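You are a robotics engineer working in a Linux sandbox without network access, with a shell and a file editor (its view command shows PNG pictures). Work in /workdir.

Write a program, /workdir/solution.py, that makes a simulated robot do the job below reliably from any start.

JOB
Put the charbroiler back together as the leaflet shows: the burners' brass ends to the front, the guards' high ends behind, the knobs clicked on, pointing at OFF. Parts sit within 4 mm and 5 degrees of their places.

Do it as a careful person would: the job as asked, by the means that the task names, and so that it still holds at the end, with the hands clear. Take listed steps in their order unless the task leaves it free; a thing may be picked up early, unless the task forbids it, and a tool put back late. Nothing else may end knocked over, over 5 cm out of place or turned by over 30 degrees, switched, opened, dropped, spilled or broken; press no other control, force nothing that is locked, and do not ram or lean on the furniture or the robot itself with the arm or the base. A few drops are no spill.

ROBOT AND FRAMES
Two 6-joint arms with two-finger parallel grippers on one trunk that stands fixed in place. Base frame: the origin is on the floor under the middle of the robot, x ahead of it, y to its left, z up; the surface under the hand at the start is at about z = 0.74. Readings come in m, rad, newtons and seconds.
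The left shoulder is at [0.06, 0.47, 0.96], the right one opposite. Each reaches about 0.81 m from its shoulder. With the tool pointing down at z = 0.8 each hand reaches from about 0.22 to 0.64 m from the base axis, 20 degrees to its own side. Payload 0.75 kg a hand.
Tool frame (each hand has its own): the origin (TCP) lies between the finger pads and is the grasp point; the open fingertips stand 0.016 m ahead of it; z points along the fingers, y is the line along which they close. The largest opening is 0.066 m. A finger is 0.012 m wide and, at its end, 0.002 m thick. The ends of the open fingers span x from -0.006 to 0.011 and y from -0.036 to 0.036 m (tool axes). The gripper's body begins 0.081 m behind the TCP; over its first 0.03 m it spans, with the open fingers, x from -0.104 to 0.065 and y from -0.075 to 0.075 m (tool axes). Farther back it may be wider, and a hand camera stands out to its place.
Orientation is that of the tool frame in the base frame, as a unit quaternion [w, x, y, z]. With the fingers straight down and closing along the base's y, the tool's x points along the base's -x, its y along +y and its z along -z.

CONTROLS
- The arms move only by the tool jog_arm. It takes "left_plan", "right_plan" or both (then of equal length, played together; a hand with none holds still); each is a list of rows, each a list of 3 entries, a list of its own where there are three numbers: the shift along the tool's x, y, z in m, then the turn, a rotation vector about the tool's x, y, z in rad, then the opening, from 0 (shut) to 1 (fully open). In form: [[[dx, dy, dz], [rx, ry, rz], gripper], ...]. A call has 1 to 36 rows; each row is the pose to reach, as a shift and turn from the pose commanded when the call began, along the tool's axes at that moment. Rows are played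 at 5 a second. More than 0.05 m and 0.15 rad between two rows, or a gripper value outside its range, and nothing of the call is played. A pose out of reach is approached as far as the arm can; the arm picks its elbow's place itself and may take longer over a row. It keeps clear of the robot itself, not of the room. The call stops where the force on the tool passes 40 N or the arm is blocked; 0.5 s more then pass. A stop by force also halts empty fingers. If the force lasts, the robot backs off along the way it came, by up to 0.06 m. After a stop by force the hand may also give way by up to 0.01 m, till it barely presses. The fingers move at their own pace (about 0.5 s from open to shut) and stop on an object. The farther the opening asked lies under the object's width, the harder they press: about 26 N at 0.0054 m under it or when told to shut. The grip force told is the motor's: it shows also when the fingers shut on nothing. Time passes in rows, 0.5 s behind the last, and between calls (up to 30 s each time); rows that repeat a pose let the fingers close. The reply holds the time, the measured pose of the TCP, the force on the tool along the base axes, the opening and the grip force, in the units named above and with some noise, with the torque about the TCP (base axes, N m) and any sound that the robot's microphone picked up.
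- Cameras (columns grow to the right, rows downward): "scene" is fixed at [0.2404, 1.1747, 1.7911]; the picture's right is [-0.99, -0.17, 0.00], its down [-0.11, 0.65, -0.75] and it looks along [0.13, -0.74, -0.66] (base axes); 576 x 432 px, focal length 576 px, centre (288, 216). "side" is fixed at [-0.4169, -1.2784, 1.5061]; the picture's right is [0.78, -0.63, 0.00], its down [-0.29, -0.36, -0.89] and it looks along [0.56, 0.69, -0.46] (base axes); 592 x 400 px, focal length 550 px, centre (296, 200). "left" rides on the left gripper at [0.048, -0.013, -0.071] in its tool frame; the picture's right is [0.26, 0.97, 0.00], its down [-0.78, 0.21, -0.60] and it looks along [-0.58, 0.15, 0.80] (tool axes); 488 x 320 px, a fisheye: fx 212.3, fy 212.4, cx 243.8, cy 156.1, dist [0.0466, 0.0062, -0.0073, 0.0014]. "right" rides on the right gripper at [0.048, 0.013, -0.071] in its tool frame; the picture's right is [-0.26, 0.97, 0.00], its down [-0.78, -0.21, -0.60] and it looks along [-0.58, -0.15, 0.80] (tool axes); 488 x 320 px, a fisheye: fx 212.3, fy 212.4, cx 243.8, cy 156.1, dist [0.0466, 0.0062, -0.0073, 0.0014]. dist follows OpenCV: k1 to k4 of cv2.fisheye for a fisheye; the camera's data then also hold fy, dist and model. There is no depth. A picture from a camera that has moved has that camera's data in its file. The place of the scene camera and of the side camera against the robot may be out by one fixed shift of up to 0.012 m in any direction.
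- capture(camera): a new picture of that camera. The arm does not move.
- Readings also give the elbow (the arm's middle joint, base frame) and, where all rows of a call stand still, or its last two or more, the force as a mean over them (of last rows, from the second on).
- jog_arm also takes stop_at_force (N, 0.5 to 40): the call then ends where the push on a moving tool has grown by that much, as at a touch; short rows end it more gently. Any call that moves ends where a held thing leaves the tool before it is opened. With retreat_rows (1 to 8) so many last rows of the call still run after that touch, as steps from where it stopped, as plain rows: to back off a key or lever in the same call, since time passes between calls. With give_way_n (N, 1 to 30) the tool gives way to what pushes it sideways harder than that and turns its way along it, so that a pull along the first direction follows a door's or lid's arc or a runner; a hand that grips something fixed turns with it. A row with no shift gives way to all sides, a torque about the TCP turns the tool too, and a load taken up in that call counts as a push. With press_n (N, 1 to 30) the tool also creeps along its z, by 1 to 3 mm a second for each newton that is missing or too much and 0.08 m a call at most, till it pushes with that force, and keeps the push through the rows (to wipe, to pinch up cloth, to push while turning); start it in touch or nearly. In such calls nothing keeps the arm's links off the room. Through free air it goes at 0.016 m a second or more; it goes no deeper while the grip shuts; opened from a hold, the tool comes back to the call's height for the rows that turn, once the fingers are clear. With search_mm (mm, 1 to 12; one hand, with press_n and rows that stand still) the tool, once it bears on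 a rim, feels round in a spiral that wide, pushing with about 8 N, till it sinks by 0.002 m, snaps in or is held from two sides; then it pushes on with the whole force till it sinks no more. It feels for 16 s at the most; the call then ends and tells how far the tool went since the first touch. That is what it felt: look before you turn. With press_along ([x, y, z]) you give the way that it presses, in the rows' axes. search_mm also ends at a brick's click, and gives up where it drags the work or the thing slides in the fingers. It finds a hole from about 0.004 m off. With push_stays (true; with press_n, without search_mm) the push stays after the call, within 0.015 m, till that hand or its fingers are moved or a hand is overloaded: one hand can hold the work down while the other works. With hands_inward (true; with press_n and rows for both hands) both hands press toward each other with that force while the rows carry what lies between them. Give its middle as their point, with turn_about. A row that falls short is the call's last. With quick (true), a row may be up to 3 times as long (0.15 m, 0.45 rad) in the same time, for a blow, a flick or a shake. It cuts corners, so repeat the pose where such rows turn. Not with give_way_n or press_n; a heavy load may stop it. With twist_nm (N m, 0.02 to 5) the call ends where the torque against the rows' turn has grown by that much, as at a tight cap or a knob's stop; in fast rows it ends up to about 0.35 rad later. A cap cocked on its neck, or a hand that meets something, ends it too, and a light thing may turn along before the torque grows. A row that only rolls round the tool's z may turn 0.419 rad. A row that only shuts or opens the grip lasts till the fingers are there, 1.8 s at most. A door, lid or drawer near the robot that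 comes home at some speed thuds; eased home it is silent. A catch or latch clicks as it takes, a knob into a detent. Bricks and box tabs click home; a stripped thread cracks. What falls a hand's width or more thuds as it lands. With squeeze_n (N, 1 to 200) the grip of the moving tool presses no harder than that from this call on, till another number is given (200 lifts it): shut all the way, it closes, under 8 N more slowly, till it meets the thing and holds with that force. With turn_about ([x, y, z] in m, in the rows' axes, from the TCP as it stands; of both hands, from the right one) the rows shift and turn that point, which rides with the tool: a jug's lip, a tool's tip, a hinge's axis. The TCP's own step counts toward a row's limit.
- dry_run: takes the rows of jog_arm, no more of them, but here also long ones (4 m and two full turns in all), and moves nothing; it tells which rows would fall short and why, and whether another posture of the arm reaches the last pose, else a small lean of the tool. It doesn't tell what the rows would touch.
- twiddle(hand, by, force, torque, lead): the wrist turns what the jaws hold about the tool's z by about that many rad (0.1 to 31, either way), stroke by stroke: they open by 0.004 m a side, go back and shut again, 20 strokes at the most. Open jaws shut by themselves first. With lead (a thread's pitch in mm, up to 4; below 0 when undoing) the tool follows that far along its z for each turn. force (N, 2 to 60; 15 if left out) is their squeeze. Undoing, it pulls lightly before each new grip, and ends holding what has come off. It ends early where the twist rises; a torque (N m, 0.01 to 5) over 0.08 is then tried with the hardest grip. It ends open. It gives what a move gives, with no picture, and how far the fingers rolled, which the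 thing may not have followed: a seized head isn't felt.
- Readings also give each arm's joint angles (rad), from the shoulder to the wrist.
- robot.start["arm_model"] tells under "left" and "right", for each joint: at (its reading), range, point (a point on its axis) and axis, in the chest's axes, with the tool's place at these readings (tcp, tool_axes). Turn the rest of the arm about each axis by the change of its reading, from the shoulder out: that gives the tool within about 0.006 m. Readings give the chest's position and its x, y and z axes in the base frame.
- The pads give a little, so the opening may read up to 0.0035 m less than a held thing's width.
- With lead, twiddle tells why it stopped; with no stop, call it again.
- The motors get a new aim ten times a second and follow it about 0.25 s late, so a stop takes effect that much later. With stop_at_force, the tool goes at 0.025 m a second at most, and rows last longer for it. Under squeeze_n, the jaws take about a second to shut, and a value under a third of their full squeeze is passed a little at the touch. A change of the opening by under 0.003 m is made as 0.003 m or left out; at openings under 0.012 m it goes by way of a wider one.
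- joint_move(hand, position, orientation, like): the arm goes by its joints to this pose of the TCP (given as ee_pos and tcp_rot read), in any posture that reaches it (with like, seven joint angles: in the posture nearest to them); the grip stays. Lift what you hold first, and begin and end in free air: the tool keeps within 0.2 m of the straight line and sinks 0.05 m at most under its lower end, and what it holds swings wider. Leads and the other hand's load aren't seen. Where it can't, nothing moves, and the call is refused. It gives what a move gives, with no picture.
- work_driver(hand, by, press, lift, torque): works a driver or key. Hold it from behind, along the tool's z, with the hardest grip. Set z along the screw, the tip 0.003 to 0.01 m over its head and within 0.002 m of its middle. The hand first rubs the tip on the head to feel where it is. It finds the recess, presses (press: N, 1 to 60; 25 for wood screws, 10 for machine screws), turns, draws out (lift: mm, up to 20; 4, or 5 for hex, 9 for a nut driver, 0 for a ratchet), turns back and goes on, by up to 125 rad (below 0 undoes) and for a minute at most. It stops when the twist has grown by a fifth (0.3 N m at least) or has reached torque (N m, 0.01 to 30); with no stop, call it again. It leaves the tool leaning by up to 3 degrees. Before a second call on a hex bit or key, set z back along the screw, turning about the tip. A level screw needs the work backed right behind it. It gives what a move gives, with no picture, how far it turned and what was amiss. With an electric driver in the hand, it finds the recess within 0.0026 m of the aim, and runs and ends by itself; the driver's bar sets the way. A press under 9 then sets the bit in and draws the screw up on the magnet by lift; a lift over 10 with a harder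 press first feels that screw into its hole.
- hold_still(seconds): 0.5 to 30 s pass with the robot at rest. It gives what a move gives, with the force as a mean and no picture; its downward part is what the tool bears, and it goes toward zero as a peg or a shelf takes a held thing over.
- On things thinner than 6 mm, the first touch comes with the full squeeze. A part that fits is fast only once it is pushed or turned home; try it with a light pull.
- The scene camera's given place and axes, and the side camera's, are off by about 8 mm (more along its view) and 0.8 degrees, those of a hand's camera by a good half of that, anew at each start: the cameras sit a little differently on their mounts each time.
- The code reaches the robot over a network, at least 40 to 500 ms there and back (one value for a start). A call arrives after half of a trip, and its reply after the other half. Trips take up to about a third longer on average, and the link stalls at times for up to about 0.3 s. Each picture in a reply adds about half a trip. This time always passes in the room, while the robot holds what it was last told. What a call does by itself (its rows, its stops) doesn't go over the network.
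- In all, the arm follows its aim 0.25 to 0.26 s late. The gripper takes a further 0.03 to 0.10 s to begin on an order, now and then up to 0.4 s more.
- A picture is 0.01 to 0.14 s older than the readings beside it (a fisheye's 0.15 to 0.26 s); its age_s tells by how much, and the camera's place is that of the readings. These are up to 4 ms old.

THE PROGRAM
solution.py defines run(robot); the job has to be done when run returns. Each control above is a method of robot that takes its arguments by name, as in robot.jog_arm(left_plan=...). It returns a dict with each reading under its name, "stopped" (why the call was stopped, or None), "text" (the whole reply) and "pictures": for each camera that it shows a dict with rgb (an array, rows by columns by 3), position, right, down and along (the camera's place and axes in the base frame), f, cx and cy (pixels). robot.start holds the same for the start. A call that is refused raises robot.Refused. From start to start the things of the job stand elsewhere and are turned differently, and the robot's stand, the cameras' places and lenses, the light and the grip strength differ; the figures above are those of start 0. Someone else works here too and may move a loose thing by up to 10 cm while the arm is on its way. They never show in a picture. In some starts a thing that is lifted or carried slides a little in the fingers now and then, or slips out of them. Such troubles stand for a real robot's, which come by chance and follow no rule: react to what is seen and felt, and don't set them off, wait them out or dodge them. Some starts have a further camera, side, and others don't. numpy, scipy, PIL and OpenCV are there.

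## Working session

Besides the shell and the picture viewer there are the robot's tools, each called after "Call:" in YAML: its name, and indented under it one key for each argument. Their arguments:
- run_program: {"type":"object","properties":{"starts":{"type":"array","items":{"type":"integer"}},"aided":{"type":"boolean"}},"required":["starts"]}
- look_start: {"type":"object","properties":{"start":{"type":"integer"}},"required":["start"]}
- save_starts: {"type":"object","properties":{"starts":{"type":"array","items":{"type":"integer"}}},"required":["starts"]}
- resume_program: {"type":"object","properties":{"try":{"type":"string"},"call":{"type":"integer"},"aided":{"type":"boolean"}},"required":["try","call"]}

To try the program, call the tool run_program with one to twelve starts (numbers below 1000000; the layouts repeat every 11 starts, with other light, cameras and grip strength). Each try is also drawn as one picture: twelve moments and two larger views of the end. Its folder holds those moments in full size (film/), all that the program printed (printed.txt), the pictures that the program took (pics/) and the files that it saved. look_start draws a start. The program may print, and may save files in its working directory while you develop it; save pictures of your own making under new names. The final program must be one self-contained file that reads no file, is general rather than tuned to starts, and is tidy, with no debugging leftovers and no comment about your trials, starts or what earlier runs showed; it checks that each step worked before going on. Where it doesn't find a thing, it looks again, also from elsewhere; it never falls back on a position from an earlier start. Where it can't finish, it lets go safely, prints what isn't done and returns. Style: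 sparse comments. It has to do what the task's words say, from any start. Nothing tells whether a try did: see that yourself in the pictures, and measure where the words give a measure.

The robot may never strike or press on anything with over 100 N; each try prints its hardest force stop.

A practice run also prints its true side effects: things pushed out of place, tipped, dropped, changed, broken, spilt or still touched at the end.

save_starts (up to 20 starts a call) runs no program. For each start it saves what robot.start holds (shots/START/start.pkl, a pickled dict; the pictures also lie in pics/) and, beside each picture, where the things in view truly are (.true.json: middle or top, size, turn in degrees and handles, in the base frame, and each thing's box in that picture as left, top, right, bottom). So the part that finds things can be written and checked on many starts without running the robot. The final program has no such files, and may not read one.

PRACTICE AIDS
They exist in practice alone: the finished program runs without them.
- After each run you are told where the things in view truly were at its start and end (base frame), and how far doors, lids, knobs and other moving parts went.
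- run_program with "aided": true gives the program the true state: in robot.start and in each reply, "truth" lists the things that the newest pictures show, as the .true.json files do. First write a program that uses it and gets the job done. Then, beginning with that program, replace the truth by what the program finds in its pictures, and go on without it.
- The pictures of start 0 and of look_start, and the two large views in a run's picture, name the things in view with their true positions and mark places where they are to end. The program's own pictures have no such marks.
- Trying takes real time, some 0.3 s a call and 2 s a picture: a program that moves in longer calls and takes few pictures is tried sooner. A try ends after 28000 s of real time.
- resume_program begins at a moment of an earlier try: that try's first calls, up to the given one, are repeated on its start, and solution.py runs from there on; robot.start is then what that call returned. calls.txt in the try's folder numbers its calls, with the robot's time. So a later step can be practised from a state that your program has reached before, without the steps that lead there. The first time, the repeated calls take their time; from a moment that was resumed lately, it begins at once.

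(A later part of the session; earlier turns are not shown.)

```bash
cd /workdir && cat src/g_plan.py
```

```text
# ---------------------------------------------------------------- planning

def way_out(tool):
    """The steepest way that keeps the fingers on their own sides of a part."""
    return unit(UP - tool[:3, 1] * tool[2, 1])


def strain(q):
    """How awkward postures are: stretched out, or near a joint's limit."""
    near = np.maximum(1 - np.minimum(q - LOWEST, HIGHEST - q) / (0.3, 0.2, 0.3, 0.3, 0.45, 0.3), 0)
    stretched = np.maximum(ELBOW_SET + 0.95 - q[..., 2], 0) / 0.4
    return np.where(allowed(q, -0.06), 2 * (near ** 2).sum(-1) + 3 * stretched ** 2, np.inf)


def rolled(angle, height):
    return frame(height * UP) @ frame(R=rx(angle)) @ frame(-height * UP)


class Stance:
    """One way to have a part at a spot: by which arm and grasp, how wide the fingers open there
    and how far above it the hand moves freely."""

    def __init__(self, spot, pose, arm, grasp, width):
        self.spot, self.pose, self.arm, self.grasp, self.width = spot, pose, arm, grasp, width
        self.opening = self.hover = None

    def rate(self, bench, part):
        """Works out opening and hover, and tells how risky the stance is."""
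        arm, tool, seated = self.arm, self.pose @ self.grasp, self.spot.seat is not None
        postures = arm.joints(np.array([shifted(tool, h * MM * way_out(tool)) for h in (0, 12, 30)]))
        if not allowed(postures).all():
            return np.inf
        margin = 0.5 * MM
        for gap in np.array([2.5, 3.5, 5] if part.kind is GRATE else [2.5, 3.5, 5, 7]) * MM:
            opening, room = min(self.width + 2 * gap, FULL_OPENING), gap
            for k, q in enumerate(postures):
                room = min(room, bench.room(arm, q, opening, part, reach=room) + (2.5 * MM if k == 0 else 0))
                if room <= margin:
                    break
            if room <= margin:
                break
            margin, self.opening = room, opening
        if self.opening is None:
            return np.inf
        raised = self.pose[2, 3] - self.spot.pose[2, 3]
        for hover in (part.kind.gates[0] + 14 * MM - raised if seated else 50 * MM) + np.arange(7) * 12 * MM:
            q = arm.joints(shifted(tool, hover * UP))
            if allowed(q) and bench.room(arm, q, self.opening, part, inv(self.grasp), 7 * MM) > 6 * MM:
                self.hover = hover
                return (max(4 * MM - margin, 0) / (2 * MM)) ** 2
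        return np.inf


class Spot:
    """A place where a part may rest, with the cost of each way to lie there, arm and grasp."""

    def __init__(self, bench, weight, pose, ways, grasps, widths, seat=None):
        self.arms, self.pose, self.grasps, self.widths, self.seat = bench.arms, pose, grasps, widths, seat
        self.poses = np.array([pose @ T for T, _ in ways])
        tools = self.poses[:, None] @ grasps
        own = np.array([np.broadcast_to(cost, len(grasps)) for _, cost in ways])
        own = np.where(self.blocked(bench.body, tools), np.inf, own)
        postures = np.stack([arm.joints(tools) for arm in self.arms], 1)
        self.cost = strain(postures) + own[:, None]
        self.least = self.cost.min(0)
        self.postures = np.take_along_axis(postures, self.cost.argmin(0)[None, ..., None], 0)[0]
        self.weak = effort(self.postures, weight) > np.array([[arm.stall - 0.002] for arm in self.arms])
        self.stances = {}

    def leg(self, onward):
        """Costs of carrying the part on from here; an arm too weak to lift it can only reach farther out."""
        stuck = (onward.postures[..., 1] < self.postures[..., 1] - 0.02) | (self.pose[2, 3] < TABLE + 0.02)
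        return self.least + onward.least + np.where(self.weak, np.where(stuck, np.inf, 1.0), 0)

    @staticmethod
    def blocked(body, tools):
        """A quick test for a hand in the robot's stand or in a side of the firebox."""
        corners = np.c_[HAND_CORNERS, np.ones(len(HAND_CORNERS))].T
        x, y, z = np.moveaxis((tools @ corners)[..., :3, :], -2, 0)
        stand = (x < STAND[0] + 10 * MM) & (np.abs(y) < STAND[1]) & (z < STAND[2] + 10 * MM)
        x, y, z = np.moveaxis((inv(body) @ tools @ corners)[..., :3, :], -2, 0) / MM
        wall = (np.abs(x) < 135) & (np.abs(y) > INNER - 2) & (np.abs(y) < OUTER + 2) & (z < WALL_TOP + 2)
        return (stand | wall).any(-1)

    def stance(self, bench, part, arm, grasp):
        """The best stance for an arm and grasp, or None if checking it has changed its cost."""
        key = self.cost[:, arm, grasp].argmin(), arm, grasp
        if key not in self.stances:
            self.stances[key] = Stance(self, self.poses[key[0]], self.arms[arm], self.grasps[grasp], self.widths[grasp])
            risk = self.stances[key].rate(bench, part)
            if risk:
                self.cost[key] += risk
                self.least[arm, grasp] = self.cost[:, arm, grasp].min()
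                return None
        return self.stances[key]


class Plan:
    """The cheapest way to bring a part to one of the given seats, directly or by way of a resting place.
    Without seats, the cheapest way to set it down."""
    RELAY = 2.5

    def __init__(self, bench, part, seats, limit=25):
        self.bench, self.part = bench, part
        kind, arms = part.kind, bench.arms
        holder = next((arm for arm in arms if arm.part is part), None)
        grasps, widths, costs = kind.grasps, kind.widths, kind.grasp_costs
        if holder:
            grasps, widths = np.array([inv(holder.held), *grasps]), np.r_[holder.width, widths]
            costs = np.r_[0, costs]
        spot = lambda pose, ways, seat=None: Spot(bench, kind.weight, pose, ways, grasps, widths, seat)
        touch = carry(kind.grasps[len(kind.grasps) // 2], FINGERTIP)[2] + 4 * MM
        start = spot(part.pose, [(rolled(t, touch), self.tilt_cost(t, widths)) for t in kind.tilts])
        if holder:
            start.least[:] = np.inf
            start.least[arms.index(holder), 0] = 0
            start.postures[:], start.weak[:] = holder.q, not holder.can_lift(holder.q)
        ends = [spot(bench.body @ kind.seats[k], self.ways_in(), k) for k in seats]
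        relays = [spot(pose, [(np.eye(4), self.RELAY / 2 + cost)]) for pose, cost in self.shelves()]
        if holder:
            relays.append(spot(part.home, [(np.eye(4), self.RELAY)]))
        routes = [(start, end) for end in ends or relays] + [(start, relay, end) for relay in relays for end in ends]
        self.cost, self.steps = np.inf, []
        queue = [(0, k) for k in range(len(routes))]
        while queue:
            spots = routes[queue[0][1]]
            legs = [a.leg(b) + costs for a, b in zip(spots, spots[1:])]
            cost = sum(leg.min() for leg in legs)
            if cost > limit:
                heapq.heappop(queue)
            elif cost > queue[0][0]:
                heapq.heapreplace(queue, (cost, queue[0][1]))
            else:
                choices = [np.unravel_index(leg.argmin(), leg.shape) for leg in legs]
                wanted = [(s, c) for k, c in enumerate(choices) for s in spots[k:k + 2]][bool(holder):]
                if all(s.stance(bench, part, *c) for s, c in wanted[::-1]):
                    self.cost, self.steps = cost, [s.stance(bench, part, *c) for s, c in wanted]
                    break

    @staticmethod
    def tilt_cost(tilt, widths):
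        return np.where(widths * abs(tilt) > 13 * MM, np.inf, (tilt * (widths + 40 * MM) / (11 * MM)) ** 2)

    def ways_in(self):
        kind, ways = self.part.kind, []
        for turn, (roll, shift, height) in itertools.product(kind.turns, kind.askew):
            T = frame((0, shift, 0), rx(roll)) @ turn
            cost = (roll / (9 * DEG)) ** 2 + (height / (10 * MM)) ** 2 + (height > 7 * MM)
            ways.append((shifted(T, (height - carry(T, kind.shape.corners)[:, 2].min()) * UP), cost))
        return ways

    def shelves(self):
        kind = self.part.kind
        places = both_ways((50,) if kind is KNOB else (0, 35, 70))
        for y, yaw in itertools.product(places, range(0, 360, 90) if kind is KNOB else (90, 270)):
            pose = self.bench.body @ flat(kind.shelf, y * MM, yaw * DEG, LEDGE * MM)
            if self.bench.gap(carry(pose, kind.points) + 4 * MM * UP, self.part, 4 * MM) > 2 * MM:
                yield pose, (y / 70) ** 2 / 2


class Rake:
    """A way to draw a part that lies too far off or too near, with the fingertips set behind an edge of it.
    Open fingers keep it straight; shut ones reach farther. It goes lengthwise first if a corner is in the way."""
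    OPEN = [(56 * MM, 0, offset) for offset in (0, -15, 15)]
    SHUT = [(0, yaw, offset) for offset in (0, -40, 40, -80, 80) for yaw in (0, -20, 20)]

    def __init__(self, bench, part):
        self.bench, self.part, self.known = bench, part, {}
        self.arm = min(bench.arms, key=lambda arm: norm(arm.shoulder - part.pose[:3, 3]))
        self.points = part.points() + 2 * MM * UP
        self.spare = min(bench.gap(self.points, part, 8 * MM), 8 * MM) - MM
        for length in sorted(both_ways((0, 3, 6, 9, 12, 15)), key=abs):
            way = [part.pose[:3, 0] * 0.01 * k * np.sign(length) for k in range(abs(length) + 1)]
            self.lengthwise = length != 0
            if all(map(self.free, way)) and self.across(way[-1]):
                if not length or self.choose(way, self.side, self.OPEN + self.SHUT):
                    return
        self.tools = []

    def free(self, shift):
        return self.bench.gap(self.points + shift, self.part, 8 * MM) > self.spare

    def awkward(self, shift):
        place = self.part.pose[:3, 3] + shift
        easy = 0.42 if self.part.kind is GRATE else 0.55
        return max(norm((place - self.arm.shoulder)[:2]) - easy, 0) + max(0.31 - place[0], 0)

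    def across(self, start):
        ways = []
        for side, slant in itertools.product(SIDES, both_ways((0, 15, 30))):
            step, way = self.part.pose[:3, :3] @ rz(slant * DEG) @ (0, side * 0.01, 0), [start]
            while self.awkward(way[-1] + step) < self.awkward(way[-1]) and self.free(way[-1] + step):
                way.append(way[-1] + step)
            if self.awkward(way[-1]) < min(0.06, self.awkward(0) - 0.01):
                ways.append((self.awkward(way[-1]) + abs(slant) / 3000, side, way))
        ways.sort(key=lambda w: w[0])
        return (any(self.choose(way, side, self.OPEN) for _, side, way in ways)
                or any(self.choose(way[:6], side, self.SHUT) for _, side, way in ways))

    def choose(self, way, side, styles):
        places = [shifted(self.part.pose, step) for step in way[:-1:3] + way[-1:]]
        for opening, yaw, offset in styles:
            hooks = [frame((offset * MM, 0, 0)) @ self.hooks(side, opening, yaw + turn) for turn in (90, 270)]
            self.tools = min((self.follow(places, poses, opening) for poses in hooks), key=lambda f: f[0])[1]
            if self.tools:
                self.shift, self.side, self.opening = way[-1], side, opening
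                return True
        return False

    def hooks(self, side, opening, yaw):
        """Tool poses on the part, one for each lean."""
        if (side, opening, yaw) not in self.known:
            kind, poses = self.part.kind, []
            fingers = np.vstack(fingers_at(opening, FINGER_EDGES[FINGER_EDGES[:, 2] > -0.02]))
            for lean in range(-48, 49, 4):
                R = rz(yaw * DEG) @ ry(lean * DEG) @ DOWN
                y = -14 * side if kind is RADIANT else np.clip(10 * R[1, 2], -5, 5)
                depths = (frame(np.array([0, y, z]) * MM - R @ FINGERTIP, R) for z in range(11, 60))
                poses.append(next(T for T in depths if kind.shape.distance(carry(T, fingers)).min() > -MM))
            self.known[side, opening, yaw] = np.array(poses)
        return self.known[side, opening, yaw]

    def follow(self, places, hooks, opening):
        total, tools = 0, []
        for place in places:
            postures = self.arm.joints(place @ hooks)
            costs = strain(postures) + 3 * (1 + hooks[:, 2, 2])
            clear = (k for k in np.argsort(costs) if costs[k] < np.inf
                     and self.bench.room(self.arm, postures[k], opening, self.part, reach=5 * MM) > 4 * MM)
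            k = next(clear, None)
            if k is None:
                return np.inf, []
            total, tools = total + costs[k], tools + [place @ hooks[k]]
        return total, tools


def find_route(bench, arm, goal, margin=20 * MM):
    """Joint angles that take the hand and its load to the goal, up and over what is in the way."""
    room = lambda q, reach: bench.room(arm, q, arm.opening, arm.part, arm.held, reach)
    stop = lambda q: (q, arm.tool(q)[:3, 3], room(q, margin) - 1.5 * MM)

    def free(a, b, widening=0.15):
        length = arm.stride(a[0], b[0])
        if b[0][1] < a[0][1] - 0.004 and not (arm.can_lift(a[0]) and arm.can_lift(b[0])):
            return False
        spans = [(0, length)]
        for low, high in spans:
            middle = (low + high) / 2
            q = a[0] + (b[0] - a[0]) * middle / max(length, MM)
            place = arm.tool(q)[:3, 3]
            need = min(margin, *(least + widening * norm(place - p) for _, p, least in (a, b)))
            spare = room(q, need + 30 * MM) - need
            if spare < 0:
                return False
            step = max(spare, 5 * MM)
            spans += [span for span in ((low, middle - step), (middle + step, high)) if span[0] < span[1]]
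        return True

    def ladder(q, climbing):
        rungs = [stop(q)]
        for _ in range(8):
            last, tool = rungs[-1][0], shifted(arm.tool(rungs[-1][0]), 30 * MM * UP)
            wrist = tool[:3, 3] - HAND * tool[:3, 2] - arm.shoulder
            q = arm.joints(shifted(tool, -unit(wrist) * max(norm(wrist) - 0.585, 0)))
            if (q[1] < last[1]) == climbing and not (arm.can_lift(last) and arm.can_lift(q)):
                q = with_shoulder(last, last[1], 30 * MM)
            rung = stop(q)
            if not allowed(q, 0.1) or not 0.01 < np.abs(q - last).max() < 1 or rung[2] < min(rungs[0][2], 4 * MM):
                break
            if not (free(rungs[-1], rung, 0) if climbing else free(rung, rungs[-1], 0)):
                break
            rungs.append(rung)
        return rungs

    def drawn_in(q):
        return stop(np.r_[q[0], 0.1, 1.4, q[3:]])

    if goal[1] < arm.q[1] and not arm.can_lift(arm.q):
        goal = with_shoulder(goal, arm.q[1], 0)
    if free(stop(arm.q), stop(goal)):
        return [goal]
    out, back = ladder(arm.q, True), ladder(goal, False)
    pairs = sorted(itertools.product(range(len(out)), range(len(back))), key=sum)
    for shares in ((), (0.5,), (0, 1)):
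        for i, j in pairs:
            hubs = [drawn_in(out[i][0] + (back[j][0] - out[i][0]) * share) for share in shares]
            stops = [out[i], *hubs, back[j]]
            if all(hub[2] > 0.8 * margin for hub in hubs) and all(map(free, stops, stops[1:])):
                # Stopping twice at a corner keeps the arm from cutting it.
                return [q for q, _, _ in out[1:i + 1] + stops[i == 0:] + back[:j + 1][::-1]]
    if margin > 10 * MM:
        return find_route(bench, arm, goal, margin / 2)
    raise Halted(f'the {arm.hand} arm has no clear way')


def viewpoints(bench, arm, part):
    """Postures near the present one whose camera shows much of a part from close by, best first."""
    tool, rated = arm.tool(), []
    back = unit(tool[:3, 0] * (1, 1, 0))
    for away, up, tip in itertools.product((0, 40, 80, 120), (0, 30, 60), (0, -15, 15)):
        q = arm.joints(shifted(tool, (away * back + up * UP) * MM) @ frame(R=ry(tip * DEG)))
        if allowed(q, -0.05) and bench.room(arm, q, arm.opening) > 12 * MM:
            X = carry(inv(arm.camera(q)), part.points())
            across, down = np.arctan2(X[:, :2], X[:, 2:]).T
            shown = (np.abs(across) < 0.9) & (down > -0.68) & (down < 0.3)
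            rated.append((shown.mean() - 2 * norm(X.mean(0)) - 0.03 * strain(q) - abs(tip) / 300, q))
    chosen = []
    for _, q in sorted(rated, key=lambda r: -r[0]):
        if all(norm(arm.camera(q)[:3, 3] - arm.camera(other)[:3, 3]) > 45 * MM for other in chosen):
            chosen.append(q)
    return chosen or [arm.q]
```

```bash
cd /workdir && cat dev/dbg.py dev/only.py build.sh lg.sh lr.sh t15.py t19.py
```

```text
# ======== development hooks
import pickle, time, traceback
np.set_printoptions(precision=1, suppress=True, linewidth=200)
KNAME = {'tube burner': 'burner', 'flame radiant': 'radiant', 'cast iron grate': 'grate', 'splash guard': 'guard', 'grease trough': 'trough', 'gas knob': 'knob'}
class Spy:
    def __init__(s, robot): s.r, s.start, s.Refused, s.n, s.truth, s.last, s.t = robot, robot.start, robot.Refused, 0, robot.start.get('truth'), robot.start, 0
    def __getattr__(s, name):
        def call(**kw):
            s.n += 1
            r = getattr(s.r, name)(**kw)
            if name == 'capture': s.truth, s.raw = r.get('truth'), r['pictures'][kw['camera']]
            else:
                s.last, s.t = r, r.get('time_s', s.t)
                extra = [l for l in r['text'].split('\n') if any(w in l.lower() for w in ('sound', 'heard', 'click', 'thud', 'reach', 'short', 'left the', 'slid'))]
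                if r.get('stopped') or extra or len(kw) > 1 and name == 'jog_arm': log('!!', name, r.get('stopped'), ' / '.join(l for l in r['text'].split('\n') if not l.startswith(('left_', 'right_', 'chest', 'time_s')))[:330])
            return r
        return call
SPY = None; W = np.eye(4); DUMP = []; JOB = None
def log(*a): print('%4d' % SPY.n, *a, flush=True, file=OUT)
def true_poses():
    return [(KNAME[t['name']], flat(t['centre'][0], t['centre'][1], (t['yaw'] + (0 if t['name'] == 'grease trough' else 90)) * DEG, t['foot_top_z'][0]), t) for t in SPY.truth or [] if t['name'] in KNAME]
def versus(part):
    c = [(norm((inv(W) @ T)[:3, 3] - part.pose[:3, 3]), inv(W) @ T, t) for k, T, t in true_poses() if k == part.kind.name]
    if not c: return ''
    d, T, t = min(c, key=lambda x: x[0])
    if d > .06: return 'true: none near'
    T = min((T @ u for u in part.kind.turns), key=lambda U: norm(U - part.pose))
    mid = carry(part.pose, (part.kind.shape.low + part.kind.shape.high) / 2)
    e = (np.r_[T[:2, 3], t['centre'][2]] - mid) @ rz(yaw_of(part.pose))
    return 'true-mine %s yaw %.1f' % (e / MM, wrap(yaw_of(T) - yaw_of(part.pose)) / DEG)
def desc(s):
    G = s.grasp; rel = inv(s.spot.pose) @ s.pose
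    return '%s p%.0f r%.0f o%.0f w%.0f t%.0f z%.0f op%.1f h%.0f' % (s.arm.hand[0], np.arcsin(G[2, 0]) / DEG, np.arcsin(G[2, 1]) / DEG, carry(G, FINGERTIP - (0, 0, .004))[0] / MM, s.width / MM, np.arcsin(rel[2, 1]) / DEG, rel[2, 3] / MM, (s.opening - s.width) / 2 / MM, s.hover / MM)
def hook(cls, name):
    def deco(f):
        old = getattr(cls, name); setattr(cls, name, lambda *a, **k: f(old, *a, **k))
    return deco
def tw(T): d = untwist(T); return np.r_[d[:3] / MM, d[3:] / DEG]
FITS = []
@hook(Fit, '__init__')
def _(old, s, pic, shape, guess, cov, *a, **k):
    old(s, pic, shape, guess, cov, *a, **k); FITS.append((shape, s, guess)); del FITS[:-30]
@hook(Job, 'survey')
def _(old, job):
    global W, JOB
    JOB = job; old(job); b = job.bench
    log('survey', {k.name: b.missing(k) for k in KINDS if b.missing(k)}, 'body', b.body[:2, 3] / MM, '%.2f' % (yaw_of(b.body) / DEG), 'cpu %.0f' % time.process_time())
    tr = [(KNAME[t['name']], np.array(t['centre'][:2])) for t in SPY.start.get('truth') or [] if t['name'] in KNAME]
    if tr:
        pairs = [(p.pose[:2, 3], min((c for k, c in tr if k == p.kind.name), key=lambda c: norm(c - p.pose[:2, 3]), default=np.zeros(2))) for p in b.parts]
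        A, B = map(np.array, zip(*[(a, c) for a, c in pairs if norm(a - c) < .03]))
        a, c = A - A.mean(0), B - B.mean(0); yaw = np.arctan2((a[:, 0] * c[:, 1] - a[:, 1] * c[:, 0]).sum(), (a * c).sum())
        W = frame(np.r_[B.mean(0) - rz(yaw)[:2, :2] @ A.mean(0), 0], rz(yaw))
        log('W', tw(W), 'rms %.1f' % (np.sqrt(((A @ W[:2, :2].T + W[:2, 3] - B) ** 2).mean()) / MM), 'true body', (W @ b.body)[:2, 3] / MM, '%.2f' % (yaw_of(W @ b.body) / DEG))
TARGET = None
@hook(Bench, 'look')
def _(old, b, arm, *a, **k):
    before, held = arm.tool(), arm.held; del FITS[:]
    v = old(b, arm, *a, **k)
    f = [f for s, f, g in FITS if s is BODY]
    txt = 'look ' + ('body n%d s%.2f' % (f[-1].count, f[-1].support) if f else '') + ' dtool %s' % tw(inv(before) @ arm.tool())
    if arm.part:
        f = [f for s, f, g in FITS if s is arm.part.kind.shape]
        if f: txt += ' | load s%.2f/%d d%s' % (arm.load_support, len(f), tw(inv(PADS) @ arm.held @ inv(held) @ PADS))
        if TARGET is not None: m = arm.part.kind.misfit(arm.part.pose, TARGET) / MM; txt += ' | x%.1f y%.1f,%.1f z%.1f,%.1f' % (m[:, 0].mean(), *m[:, 1], *m[:, 2])
        txt += ' ' + versus(arm.part)
    log(txt)
    DUMP.append(dict(n=SPY.n, raw=SPY.raw, hand=arm.hand, q=arm.q, camera=v.camera, cov=v.cov, mount=arm.mount, opening=arm.opening, held=arm.held, load=b.parts.index(arm.part) if arm.part else None, body=b.body, parts=[(p.kind.name, p.pose, p.seat) for p in b.parts], truth=SPY.truth, W=W))
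    return v
@hook(Bench, 'measure')
def _(old, b, part, *a, **k):
    before = part.pose; del FITS[:]
    ok = old(b, part, *a, **k); f = max((f for s, f, g in FITS if s is part.kind.shape), key=lambda f: f.merit)
    log('measure', part.kind.name, bool(ok), 'n%d s%.2f' % (f.count, f.support), 'd', tw(inv(before) @ part.pose), versus(part)); return ok
@hook(Plan, '__init__')
def _(old, P, b, part, *a, **k):
    t = time.process_time(); old(P, b, part, *a, **k)
    log('PLAN', part.kind.name, (part.pose[:3, 3] / MM).round(), 'cost %.1f %.1fs' % (P.cost, time.process_time() - t), 'seat', P.steps[-1].spot.seat if P.steps else None, ' | '.join(desc(s) for s in P.steps))
@hook(Job, 'put')
def _(old, job, stance, *a):
    global TARGET
    TARGET = stance.pose
    try: return old(job, stance, *a)
    finally: TARGET = None
@hook(Arm, 'set_fingers')
def _(old, arm, w):
    before = arm.tool(); old(arm, w)
    if w == 0 or arm.part: log('fingers %.1f -> %.1f' % (w / MM, arm.opening / MM), 'F%.0f' % SPY.last[arm.hand + '_gripper_force'], 'moved', tw(inv(before) @ arm.tool()))
@hook(Arm, 'creep')
def _(old, arm, goal, point=None, *a, **k):
    old(arm, goal, point, *a, **k)
    p = goal[:3, 3] if point is None else point
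    if VERBOSE: log('  creep err', (carry(arm.tool() @ inv(goal), p) - p) / MM, untwist(arm.tool() @ inv(goal))[3:] / DEG)
MOVES = []
@hook(Arm, 'move')
def _(old, arm, path, pace=FAST, touching=False):
    q0, c0, side = arm.q, unchain(arm.command), arm.play.side
    try: old(arm, path, pace, touching)
    except Halted: snap('halt', hand=arm.hand, q0=q0, path=path); raise
    MOVES.append(dict(n=SPY.n, t=SPY.t, hand=arm.hand, q0=q0, c0=c0, side0=side, side=arm.play.side, path=np.array(path), c=unchain(arm.command), q=arm.q, pace=pace, rest=0, free=not touching, load=arm.part and arm.part.kind.name, held=arm.held, force=SPY.last[arm.hand + '_wrist_force']))
@hook(Rake, '__init__')
def _(old, r, b, part):
    old(r, b, part); log('RAKE', part.kind.name, (r.shift / MM, r.opening, r.lengthwise) if r.tools else None, [round(np.arccos(-T[2, 2]) / DEG) for T in r.tools])
def snap(why, **more):
    b = JOB.bench
    arms = [{k: v for k, v in a.__dict__.items() if k not in ('robot', 'play', 'part', 'sights')} for a in b.arms]
    SNAPS.append(dict(n=SPY.n, why=why, body=b.body, far=b.far, wide=b.wide, parts=[(p.kind.name, p.pose, p.seat, p.level, p.home) for p in b.parts], arms=arms, loads=[b.parts.index(a.part) if a.part in b.parts else None for a in b.arms], **more))
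SNAPS = []
old_route = find_route
def find_route(bench, arm, goal, *a, **k):
    t = time.process_time()
    try: r = old_route(bench, arm, goal, *a, **k)
    except Halted: snap('route', hand=arm.hand, goal=goal); raise
    if time.process_time() - t > 3: log('slow route %.1f' % (time.process_time() - t))
    return r
@hook(Job, 'recover')
def _(old, job, trouble):
    log('TROUBLE', trouble); snap('trouble'); old(job, trouble)
@hook(Job, 'sits')
def _(old, job, part, arm):
    wanted = part.pose; ok = old(job, part, arm)
    log('SITS' if ok else 'MISSEATED', part.kind.name, tw(inv(wanted) @ part.pose), versus(part)); return ok
@hook(Job, 'advance')
def _(old, job, kind):
    snap('advance'); old(job, kind)
@hook(Bench, 'search_table')
def _(old, b, *a, **k):
    n = len(b.parts); old(b, *a, **k)
    log('search', len(b.parts) - n, 'found; missing', {k.name: b.missing(k) for k in KINDS if b.missing(k)}, [(p.kind.name, (p.pose[:2, 3] / MM).round(), versus(p)) for p in b.parts[n:]] if n else '')
@hook(Job, 'install')
def _(old, job, kind):
    return old(job, kind) if not ONLY or kind.name in ONLY else True
def report():
    if not JOB or JOB.bench.body is None: return
    b = JOB.bench
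    print('seated', ''.join(str(sum(p.seat is not None for p in b.parts if p.kind is k)) for k in KINDS), 'calls', SPY.n, 'sim %.0f cpu %.0f' % (SPY.t, time.process_time()))
ONLY = ()
VERBOSE = True
main = run
def run(robot):
    global SPY
    SPY = Spy(robot)
    global OUT
    OUT = open('log.txt', 'w')
    try: main(SPY)
    except Exception: print(traceback.format_exc()[-600:]); log(traceback.format_exc())
    log('END sim %.0f s cpu %.0f s' % (SPY.t, time.process_time()))
    report(); pickle.dump(dict(snaps=SNAPS, start={k: v for k, v in robot.start.items() if k != 'pictures'}, W=W), open('snaps.pkl', 'wb'))
    pickle.dump(DUMP, open('dump.pkl', 'wb')); pickle.dump(MOVES, open('moves.pkl', 'wb'))
ONLY = ('grate','guard','trough','knob')
#!/bin/bash
# usage: build.sh [extra files appended for experiments]
cd /workdir; cat src/*.py "$@" > solution.py; python -c "import ast;ast.parse(open('solution.py').read())"; wc -l solution.py
#!/bin/bash
# usage: lg.sh run  -> key events
grep -E "PLAN|RAKE|TROUBLE|SITS|MISSEATED|!!|search|survey|Error|slow|END" /workdir/runs/$1/log.txt | cut -c1-${2:-170}
#!/bin/bash
# usage: lr.sh run a b -> log lines of calls a..b
awk -v a=$2 -v b=$3 '$1>=a && $1<=b' /workdir/runs/$1/log.txt | sed -E 's/ +/ /g; s/dtool \[[^]]*\] ?//; s/true-mine/T/' | cut -c1-${4:-190}
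exec(open('off.py').read())
import sys
K={k.name:k for k in KINDS}
def get(run,n):
    return next(d for d in pickle.load(open('runs/%s/dump.pkl'%run,'rb')) if d['n']==n)
def panel(d,gamma=0.6,s=1.5,overlay=True):
    pic=Picture(d['raw']); im=(255*(pic.rgb/255)**gamma).astype(np.uint8); im=cv2.resize(im,None,fx=s,fy=s,interpolation=cv2.INTER_CUBIC)
    if overlay:
      for i,(k,T,seat) in enumerate(d['parts']):
        if norm(T[:3,3]-d['camera'][:3,3])>.3: continue
        E=Edges(pic,K[k].shape,inv(d['camera'])@T,spacing=7)
        for u in E.uv: cv2.circle(im,tuple(int(x) for x in ((u+.5)*s-.5).round()),1,(0,255,0) if i==d['load'] else (0,200,255),-1)
    cv2.putText(im,str(d['n']),(5,20),0,.7,(255,255,0),2)
    return im
if __name__=='__main__':
    ims=[panel(get(*(a.split(':')[0],int(a.split(':')[1])))) for a in sys.argv[1:]]
    if len(ims)%2: ims.append(0*ims[0])
    cv2.imwrite('view/a.png',np.vstack([np.hstack(ims[i:i+2]) for i in range(0,len(ims),2)])[...,::-1])
exec(open('t3.py').read().split("if __name__")[0])
def restore(run,why,k=0,n=None):
    D=pickle.load(open('runs/%s/snaps.pkl'%run,'rb')); S=[s for s in D['snaps'] if s['why']==why and (n is None or s['n']>=n)][k]
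    r=Fake(); r.start=D['start']; B=Bench(r); B.body,B.far,B.wide=S['body'],S['far'],S['wide']
    for name,T,seat,level,home in S['parts']:
        p=Part(K[name],T); p.seat,p.level,p.home=seat,level,home; B.parts.append(p)
    for a,d,l in zip(B.arms,S['arms'],S['loads']): a.__dict__.update(d); a.part=None if l is None else B.parts[l]
    return B,S
def parts_room(B,arm,q):
    tool,fingers=arm.tool(q),np.vstack(fingers_at(arm.opening))
    G=[carry(tool,fingers),carry(tool,PALM_POINTS),arm.forearm(q)]+([carry(tool@arm.held,arm.part.kind.points)] if arm.part else [])
    return np.array([[B.bounds(P),B.gap(P,arm.part,.1)] for P in G]).ravel()/MM
if __name__=='__main__':
    np.set_printoptions(precision=2,suppress=True,linewidth=200)
    B,S=restore(sys.argv[1],'route'); arm=B.arms[HANDS.index(S['hand'])]
    for q in (arm.q,S['goal']):
        tool=arm.tool(q)
        for height in np.arange(0,9)*30*MM:
            raised = shifted(tool, height * UP)
            wrist = raised[:3, 3] - HAND * raised[:3, 2] - arm.shoulder
            rung = arm.joints(shifted(raised, -unit(wrist) * max(norm(wrist) - 0.585, 0)))
            print(rung,arm.tool(rung)[:3,3],parts_room(B,arm,rung).round())
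```

```bash
cd /workdir && ls runs | tail -8; ls runs/020_start13 | head -20; ./lg.sh 020_start13 | tail -30; ./lg.sh 020_start16 | tail -22
```

```text
015_start5
016_start5
017_start16
018_start16
019_start13
019_start16
020_start13
020_start16
calls.txt
dump.pkl
film
film.png
log.txt
moves.pkl
pics
printed.txt
snaps.pkl
solution.py
 305 SITS grate [1.  0.6 0.  0.  0.  0.4] true-mine [-0.6 -0.4  0.7] yaw -0.4
 305 PLAN guard [478. 628. 740.] cost 0.9 0.1s seat 1 l p32 r0 o15 w2 t0 z0 op7.0 h50 | l p32 r0 o15 w2 t0 z0 op7.0 h100
 318 PLAN guard [478. 627. 788.] cost 0.2 0.1s seat 1 l p32 r-0 o16 w2 t0 z0 op7.0 h100
 430 SITS guard [-0.9  0.8  0.   0.   0.  -0. ] true-mine [0.5 0.2 2.1] yaw 0.0
 430 PLAN guard [473. 495. 740.] cost 3.3 0.2s seat 0 l p16 r0 o10 w2 t0 z0 op7.0 h50 | l p16 r0 o10 w2 t0 z0 op7.0 h50 | r p24 r0 o14 w2 t0 z0 op7.0 h50 | r p24 r0 o14 w
 441 PLAN guard [477. 495. 790.] cost 3.1 0.1s seat 0 l p18 r0 o10 w2 t0 z0 op7.0 h50 | r p24 r0 o14 w2 t0 z0 op7.0 h50 | r p24 r0 o14 w2 t0 z0 op7.0 h100
 453 PLAN guard [364. -22. 820.] cost 0.6 0.1s seat 0 r p24 r0 o14 w2 t0 z0 op7.0 h50 | r p24 r0 o14 w2 t0 z0 op7.0 h100
 466 PLAN guard [364. -22. 872.] cost 0.2 0.1s seat 0 r p24 r0 o14 w2 t0 z0 op7.0 h100
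 510 TROUBLE a guard keeps catching on its seat
 511 PLAN guard [ 570. -179.  952.] cost 0.0 0.1s seat 0 r p29 r0 o16 w2 t0 z0 op7.0 h100
 520 !! jog_arm stopped in row 5 (right hand): the force on the tool passed its limit at 40 N (the readings are from after the stop); the commanded pose is now the measur
 520 TROUBLE the right arm was stopped: stopped in row 5 (right hand): the force on the tool passed its limit at 40 N (the readings are from after the stop); the commande
 521 PLAN guard [ 569. -182.  938.] cost 1.1 0.1s seat 0 r p18 r-0 o13 w2 t7 z1 op7.0 h99
 524 PLAN guard [ 586. -176.  948.] cost 3.3 0.3s seat 0 r p3 r-0 o12 w2 t0 z0 op7.0 h50 | r p24 r0 o14 w2 t0 z0 op7.0 h50 | r p24 r0 o14 w2 t0 z0 op7.0 h100
 528 PLAN guard [353. -61. 836.] cost 3.4 0.2s seat 0 r p-2 r-1 o13 w2 t0 z0 op7.0 h50 | r p24 r0 o14 w2 t0 z0 op7.0 h50 | r p24 r0 o14 w2 t0 z0 op7.0 h100
 540 PLAN guard [362. -49. 820.] cost 0.6 0.2s seat 0 r p24 r0 o14 w2 t0 z0 op7.0 h50 | r p24 r0 o14 w2 t0 z0 op7.0 h100
 553 PLAN guard [365. -41. 877.] cost 0.0 0.1s seat 0 r p26 r-1 o7 w2 t0 z0 op7.0 h100
 576 TROUBLE a guard keeps catching on its seat
 577 PLAN guard [ 568. -180.  948.] cost 0.0 0.1s seat 0 r p31 r0 o10 w2 t0 z0 op7.0 h100
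 664 TROUBLE a guard keeps catching on its seat
 665 PLAN guard [ 567. -178.  943.] cost 0.0 0.1s seat 0 r p41 r-0 o15 w2 t0 z0 op7.0 h100
 701 TROUBLE a guard keeps catching on its seat
 702 PLAN guard [ 573. -180.  936.] cost 0.2 0.1s seat 0 r p46 r-3 o19 w2 t0 z0 op7.0 h100
 704 PLAN guard [ 569. -184.  977.] cost 0.3 0.1s seat 0 r p51 r-3 o20 w2 t0 z0 op7.0 h100
 706 PLAN guard [ 583. -183.  972.] cost 0.0 0.1s seat 0 r p45 r-2 o20 w2 t0 z0 op7.0 h100
 708 PLAN guard [ 574. -181.  984.] cost 0.0 0.1s seat 0 r p49 r0 o19 w2 t0 z0 op7.0 h100
 730 TROUBLE the right arm cannot reach
 730 PLAN guard [ 573. -181.  909.] cost 3.1 0.2s seat 0 r p10 r-0 o19 w2 t0 z0 op7.0 h50 | r p24 r0 o14 w2 t0 z0 op7.0 h50 | r p24 r0 o14 w2 t0 z0 op7.0 h100
 731 !! jog_arm stopped in row 24 (right hand): the arm was blocked; the commanded pose is now the measured one right joints allow a turn about the tool's z of: [4.887, -
 734 END sim 1607 s cpu 163 s
 373 PLAN guard [298.   7. 820.] cost 0.4 0.2s seat 1 l p8 r0 o13 w2 t0 z0 op7.0 h50 | l p8 r0 o13 w2 t0 z0 op7.0 h100
 388 PLAN guard [299.   5. 877.] cost 0.2 0.1s seat 1 l p7 r-0 o12 w2 t0 z0 op7.0 h100
 396 TROUBLE the left arm cannot reach
 397 PLAN guard [526. 180. 934.] cost 2.7 0.2s seat 1 l p-11 r-0 o10 w2 t0 z0 op7.0 h50 | l p8 r0 o13 w2 t0 z0 op7.0 h50 | l p8 r0 o13 w2 t0 z0 op7.0 h100
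 400 PLAN guard [292.  45. 852.] cost 2.8 0.3s seat 1 l p-28 r-0 o11 w2 t0 z0 op7.0 h50 | l p8 r0 o13 w2 t0 z0 op7.0 h50 | l p8 r0 o13 w2 t0 z0 op7.0 h100
 402 PLAN guard [293.  22. 860.] cost 2.7 0.2s seat 1 l p-26 r-0 o13 w2 t0 z0 op7.0 h50 | l p8 r0 o13 w2 t0 z0 op7.0 h50 | l p8 r0 o13 w2 t0 z0 op7.0 h100
 418 PLAN guard [296.  21. 820.] cost 0.2 0.2s seat 1 l p8 r0 o13 w2 t0 z0 op7.0 h50 | l p8 r0 o13 w2 t0 z0 op7.0 h100
 421 PLAN guard [296.  29. 820.] cost 0.2 0.2s seat 1 l p8 r0 o13 w2 t0 z0 op7.0 h50 | l p8 r0 o13 w2 t0 z0 op7.0 h100
 424 PLAN guard [296.  47. 820.] cost 0.2 0.2s seat 1 l p16 r0 o14 w2 t0 z0 op7.0 h50 | l p16 r0 o14 w2 t0 z0 op7.0 h100
 437 PLAN guard [296.  46. 872.] cost 0.0 0.1s seat 1 l p16 r0 o14 w2 t0 z0 op7.0 h100
 450 TROUBLE the left arm cannot reach
 451 PLAN guard [514. 186. 909.] cost 2.7 0.2s seat 1 l p-17 r2 o14 w2 t0 z0 op7.0 h50 | l p8 r0 o13 w2 t0 z0 op7.0 h50 | l p8 r0 o13 w2 t0 z0 op7.0 h100
 468 PLAN guard [296.  17. 820.] cost 0.2 0.1s seat 1 l p8 r0 o13 w2 t0 z0 op7.0 h50 | l p8 r0 o13 w2 t0 z0 op7.0 h100
 471 PLAN guard [296.   7. 820.] cost 0.4 0.2s seat 1 l p8 r0 o13 w2 t0 z0 op7.0 h50 | l p8 r0 o13 w2 t0 z0 op7.0 h100
 487 PLAN guard [295.   7. 870.] cost 0.2 0.1s seat 1 l p8 r-0 o12 w2 t0 z0 op7.0 h100
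 495 TROUBLE the left arm cannot reach
 495 PLAN guard [525. 178. 929.] cost 2.7 0.1s seat 1 l p-8 r0 o11 w2 t0 z0 op7.0 h50 | l p8 r0 o13 w2 t0 z0 op7.0 h50 | l p8 r0 o13 w2 t0 z0 op7.0 h100
 498 PLAN guard [291.  46. 832.] cost 2.7 0.2s seat 1 l p-20 r-0 o11 w2 t0 z0 op7.0 h50 | l p8 r0 o13 w2 t0 z0 op7.0 h50 | l p8 r0 o13 w2 t0 z0 op7.0 h100
 500 PLAN guard [294.  38. 842.] cost 2.7 0.1s seat 1 l p-23 r-0 o9 w2 t0 z0 op7.0 h50 | l p8 r0 o13 w2 t0 z0 op7.0 h50 | l p8 r0 o13 w2 t0 z0 op7.0 h100
 519 PLAN guard [296.  20. 820.] cost 0.2 0.1s seat 1 l p8 r0 o13 w2 t0 z0 op7.0 h50 | l p8 r0 o13 w2 t0 z0 op7.0 h100
 522 PLAN guard [297.   8. 820.] cost 0.3 0.1s seat 1 l p8 r0 o13 w2 t0 z0 op7.0 h50 | l p8 r0 o13 w2 t0 z0 op7.0 h100
 536 END sim 1086 s cpu 135 s
```

View /workdir/start0/pics/000_scene.png

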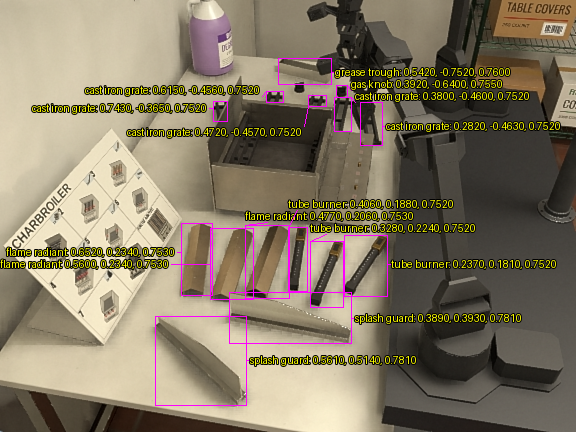

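```bash
cd /workdir && ./lr.sh 020_start13 305 435 170 | grep -v creep | head -70
```

```text
 305 look body n864 s0.52 
 305 measure grate True n1049 s0.46 d [ 1. 0.6 0.6 -0.1 -0.1 0.4] T [-0.6 -0.4 0.1] yaw -0.4
 305 SITS grate [1. 0.6 0. 0. 0. 0.4] T [-0.6 -0.4 0.7] yaw -0.4
 305 PLAN guard [478. 628. 740.] cost 0.9 0.1s seat 1 l p32 r0 o15 w2 t0 z0 op7.0 h50 | l p32 r0 o15 w2 t0 z0 op7.0 h100
 309 look body n0 s0.00 
 309 measure guard True n460 s0.65 d [-0.6 -0.3 0. 0. 0. -0.2] T [ 0.4 0.9 -0.1] yaw 0.4
 311 look body n0 s0.00 
 311 measure guard True n458 s0.72 d [ 0.1 0. 0. 0. 0. -0. ] T [ 0.2 0.9 -0.1] yaw 0.4
 315 fingers 0.0 -> 2.5 F28 moved [-0.3 0.1 0.5 -0.1 -0.1 -0.3]
 318 look body n0 s0.00 | load s0.63/3 d[-1. -0.1 0.3 0. 0.1 -0. ] T [1.9 0.6 1. ] yaw -0.5
 318 PLAN guard [478. 627. 788.] cost 0.2 0.1s seat 1 l p32 r-0 o16 w2 t0 z0 op7.0 h100
 322 look body n538 s0.59 | load s0.66/3 d[ 0.9 0.1 -0.8 0. 0.2 0.1] | x-0.8 y2.7,2.8 z100.2,99.2 T [ 2.2 -0.4 -0.6] yaw 0.0
 326 look body n465 s0.64 | load s0.66/3 d[-0.2 -0.1 -0.9 0.1 -1.5 0. ] | x-2.7 y-0.5,-0.5 z34.2,26.6 T [ 3.2 -0.6 -1.2] yaw 0.0
 331 look body n490 s0.61 | load s0.64/3 d[ 0.3 -0. -0.3 0.3 0. -0.1] | x-1.3 y-1.9,-0.3 z31.0,29.3 T [ 2.6 -0.3 -1. ] yaw -0.3
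 336 look body n465 s0.62 | load s0.66/3 d[ 0.2 -0. -0. -0.1 -1.6 0.1] | x-2.5 y-0.1,-0.2 z34.8,27.2 T [ 2.9 -0.9 -1.9] yaw 0.0
 341 look body n457 s0.66 | load s0.63/3 d[-0.4 0.1 1. -0.1 1.6 -0.1] | x1.0 y0.3,0.3 z26.8,33.0 T [ 1.5 -0.6 0.2] yaw 0.0
 343 look body n460 s0.65 | load s0.60/3 d[-0.1 -0.1 -0.1 0.3 -0.4 -0.3] | x0.5 y-2.0,-0.9 z25.3,29.3 T [ 2.7 -0.9 -0.2] yaw -0.2
 348 look body n454 s0.62 | load s0.63/3 d[-0. 0.1 0.1 -0.2 -0.2 0.1] | x-0.1 y3.2,1.6 z29.8,31.2 T [ 1.9 -0.6 -0.4] yaw 0.3
 353 look body n455 s0.63 | load s0.63/3 d[-0.3 0.1 0.5 -0.1 1.1 0.1] | x0.9 y2.3,1.5 z27.3,33.4 T [ 1.7 -0.5 0.8] yaw 0.2
 358 look body n443 s0.63 | load s0.61/3 d[ 0.1 -0.1 -0.8 -0.1 -1.5 0.2] | x-2.8 y3.9,2.8 z35.1,27.1 T [ 3.1 -0.3 -1. ] yaw 0.2
 362 look body n433 s0.64 | load s0.64/3 d[-0.1 0. 0.6 0.1 0.9 -0.1] | x0.6 y1.7,1.4 z26.4,31.6 T [ 1.8 -0.3 0.1] yaw 0.1
 364 look body n435 s0.63 | load s0.63/3 d[ 0.7 -0.1 -0.4 -0.1 -1.7 0.2] | x-2.3 y2.2,2.1 z24.3,18.1 T [ 2.9 -0.5 -1.1] yaw 0.0
 368 look body n476 s0.64 | load s0.59/3 d[ 0.2 0. 0.2 -0.1 1.1 -0.1] | x1.4 y-1.6,-2.9 z27.3,32.4 T [ 1. -0.9 -0.7] yaw 0.3
 372 look body n461 s0.65 | load s0.61/3 d[-0.2 0.1 0.9 0.2 1.8 -0.2] | x2.7 y-1.8,-0.4 z22.6,34.0 T [ 0.6 -0.1 0.8] yaw -0.3
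 377 look body n485 s0.63 | load s0.57/3 d[-0.3 0.1 0.8 0.1 0.9 -0.2] | x1.8 y-2.9,-2.7 z27.2,31.6 T [ 0.5 -0.3 1.7] yaw -0.0
 382 look body n462 s0.62 | load s0.55/3 d[-0. 0. 0.2 0.1 0.7 0. ] | x-0.5 y-2.2,-1.6 z24.0,25.4 T [0.3 0.3 2.4] yaw -0.1
 384 look body n437 s0.59 | load s0.56/3 d[-0.1 0.1 0.7 0. 1.1 -0.1] | x2.1 y-2.1,-0.6 z17.8,24.6 T [-0.5 -0.1 2.9] yaw -0.3
 388 look body n427 s0.62 | load s0.56/3 d[ 0.1 -0.1 -0.8 -0.2 -3.9 0.4] | x-5.3 y1.6,-1.2 z40.0,21.7 T [ 1.1 -0.9 1.3] yaw -0.4
 393 look body n420 s0.64 | load s0.61/3 d[ 1. -0.1 -0.7 -0.1 -1.6 0.2] | x-5.3 y2.5,1.9 z31.3,21.6 T [ 1.4 -0.1 -0.3] yaw 0.1
 397 look body n461 s0.64 | load s0.60/3 d[-0. 0.1 0.7 0.1 1.8 -0.2] | x1.7 y-0.0,0.6 z23.1,32.0 T [ 0.2 -0.4 0.6] yaw -0.1
 400 look body n443 s0.62 | load s0.59/3 d[-0.1 0.1 1. 0.1 2. -0.2] | x1.6 y-0.9,1.1 z24.7,34.4 T [-1.5 -0.7 2.6] yaw -0.4
 402 look body n423 s0.59 | load s0.57/3 d[ 0.2 0. -0.1 0.1 0.3 -0. ] | x0.3 y-0.3,-1.2 z17.9,21.3 T [-1.2 -0.1 2.5] yaw -0.8
 405 look body n427 s0.61 | load s0.61/3 d[ 0.1 -0.1 -0.8 -0.3 -0.6 0.2] | x-2.0 y0.2,-0.9 z20.4,20.6 T [-0.4 -0.8 0.6] yaw 0.2
 410 look body n423 s0.60 | load s0.60/3 d[ 0.2 0. 0.2 0.1 -1.5 -0. ] | x-2.7 y-0.5,0.2 z19.8,12.3 T [-0.8 0.1 1.1] yaw -0.1
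 415 look body n415 s0.59 | load s0.63/3 d[ 0.8 -0.1 -0.5 -0.1 -1.8 0.2] | x-3.2 y1.0,1.0 z22.4,14.3 T [-0.5 -0.5 -0.2] yaw 0.0
 418 look body n432 s0.62 | load s0.63/3 d[-0.2 -0.1 -0.3 0. 0.3 0.1] | x-1.5 y-0.3,0.0 z18.8,19.6 T [ 0.2 -0.5 -0.1] yaw -0.1
 420 look body n407 s0.59 | load s0.61/3 d[ 0.4 -0. -0.4 0.1 -2. 0.1] | x-3.3 y-0.1,-0.8 z16.1,5.0 T [ 0.2 -0.7 -1.4] yaw 0.2
 422 look body n430 s0.65 | load s0.63/3 d[ 0.1 -0. -0.3 -0.1 -0.3 -0. ] | x-1.9 y1.1,2.1 z18.7,16.5 T [ 0.2 -0.6 -1.5] yaw -0.2
 424 look body n398 s0.60 | load s0.63/3 d[ 0.1 0. -0.2 -0.1 0.2 0. ] | x-1.1 y1.9,1.3 z6.1,7.7 T [-0. -0.9 -1.8] yaw 0.1
 430 look body n737 s0.55 
 430 measure guard True n322 s0.61 d [-0.9 0.8 2.2 -0.2 0.1 -0. ] T [ 0.4 0.1 -0.1] yaw 0.0
 430 SITS guard [-0.9 0.8 0. 0. 0. -0. ] T [0.5 0.2 2.1] yaw 0.0
 430 PLAN guard [473. 495. 740.] cost 3.3 0.2s seat 0 l p16 r0 o10 w2 t0 z0 op7.0 h50 | l p16 r0 o10 w2 t0 z0 op7.0 h50 | r p24 r0 o14 w2 t0 z0 op7.0 h50 | r p24 r0 o14 w
 433 look body n0 s0.00 
 433 measure guard True n393 s0.58 d [-0.4 0.8 0. 0. 0. -0.5] T [ 0.1 -0.6 -0.1] yaw -0.2
 435 look body n0 s0.00 
 435 measure guard True n390 s0.63 d [ 1.1 -0.3 0. 0. 0. -0.1] T [-1. -0.3 -0.1] yaw -0.2
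```

```bash
cd /workdir && python3 t15.py 020_start13:311 020_start13:326 020_start13:353 020_start13:402 020_start13:424 020_start13:430
```

```text
(no output)
```

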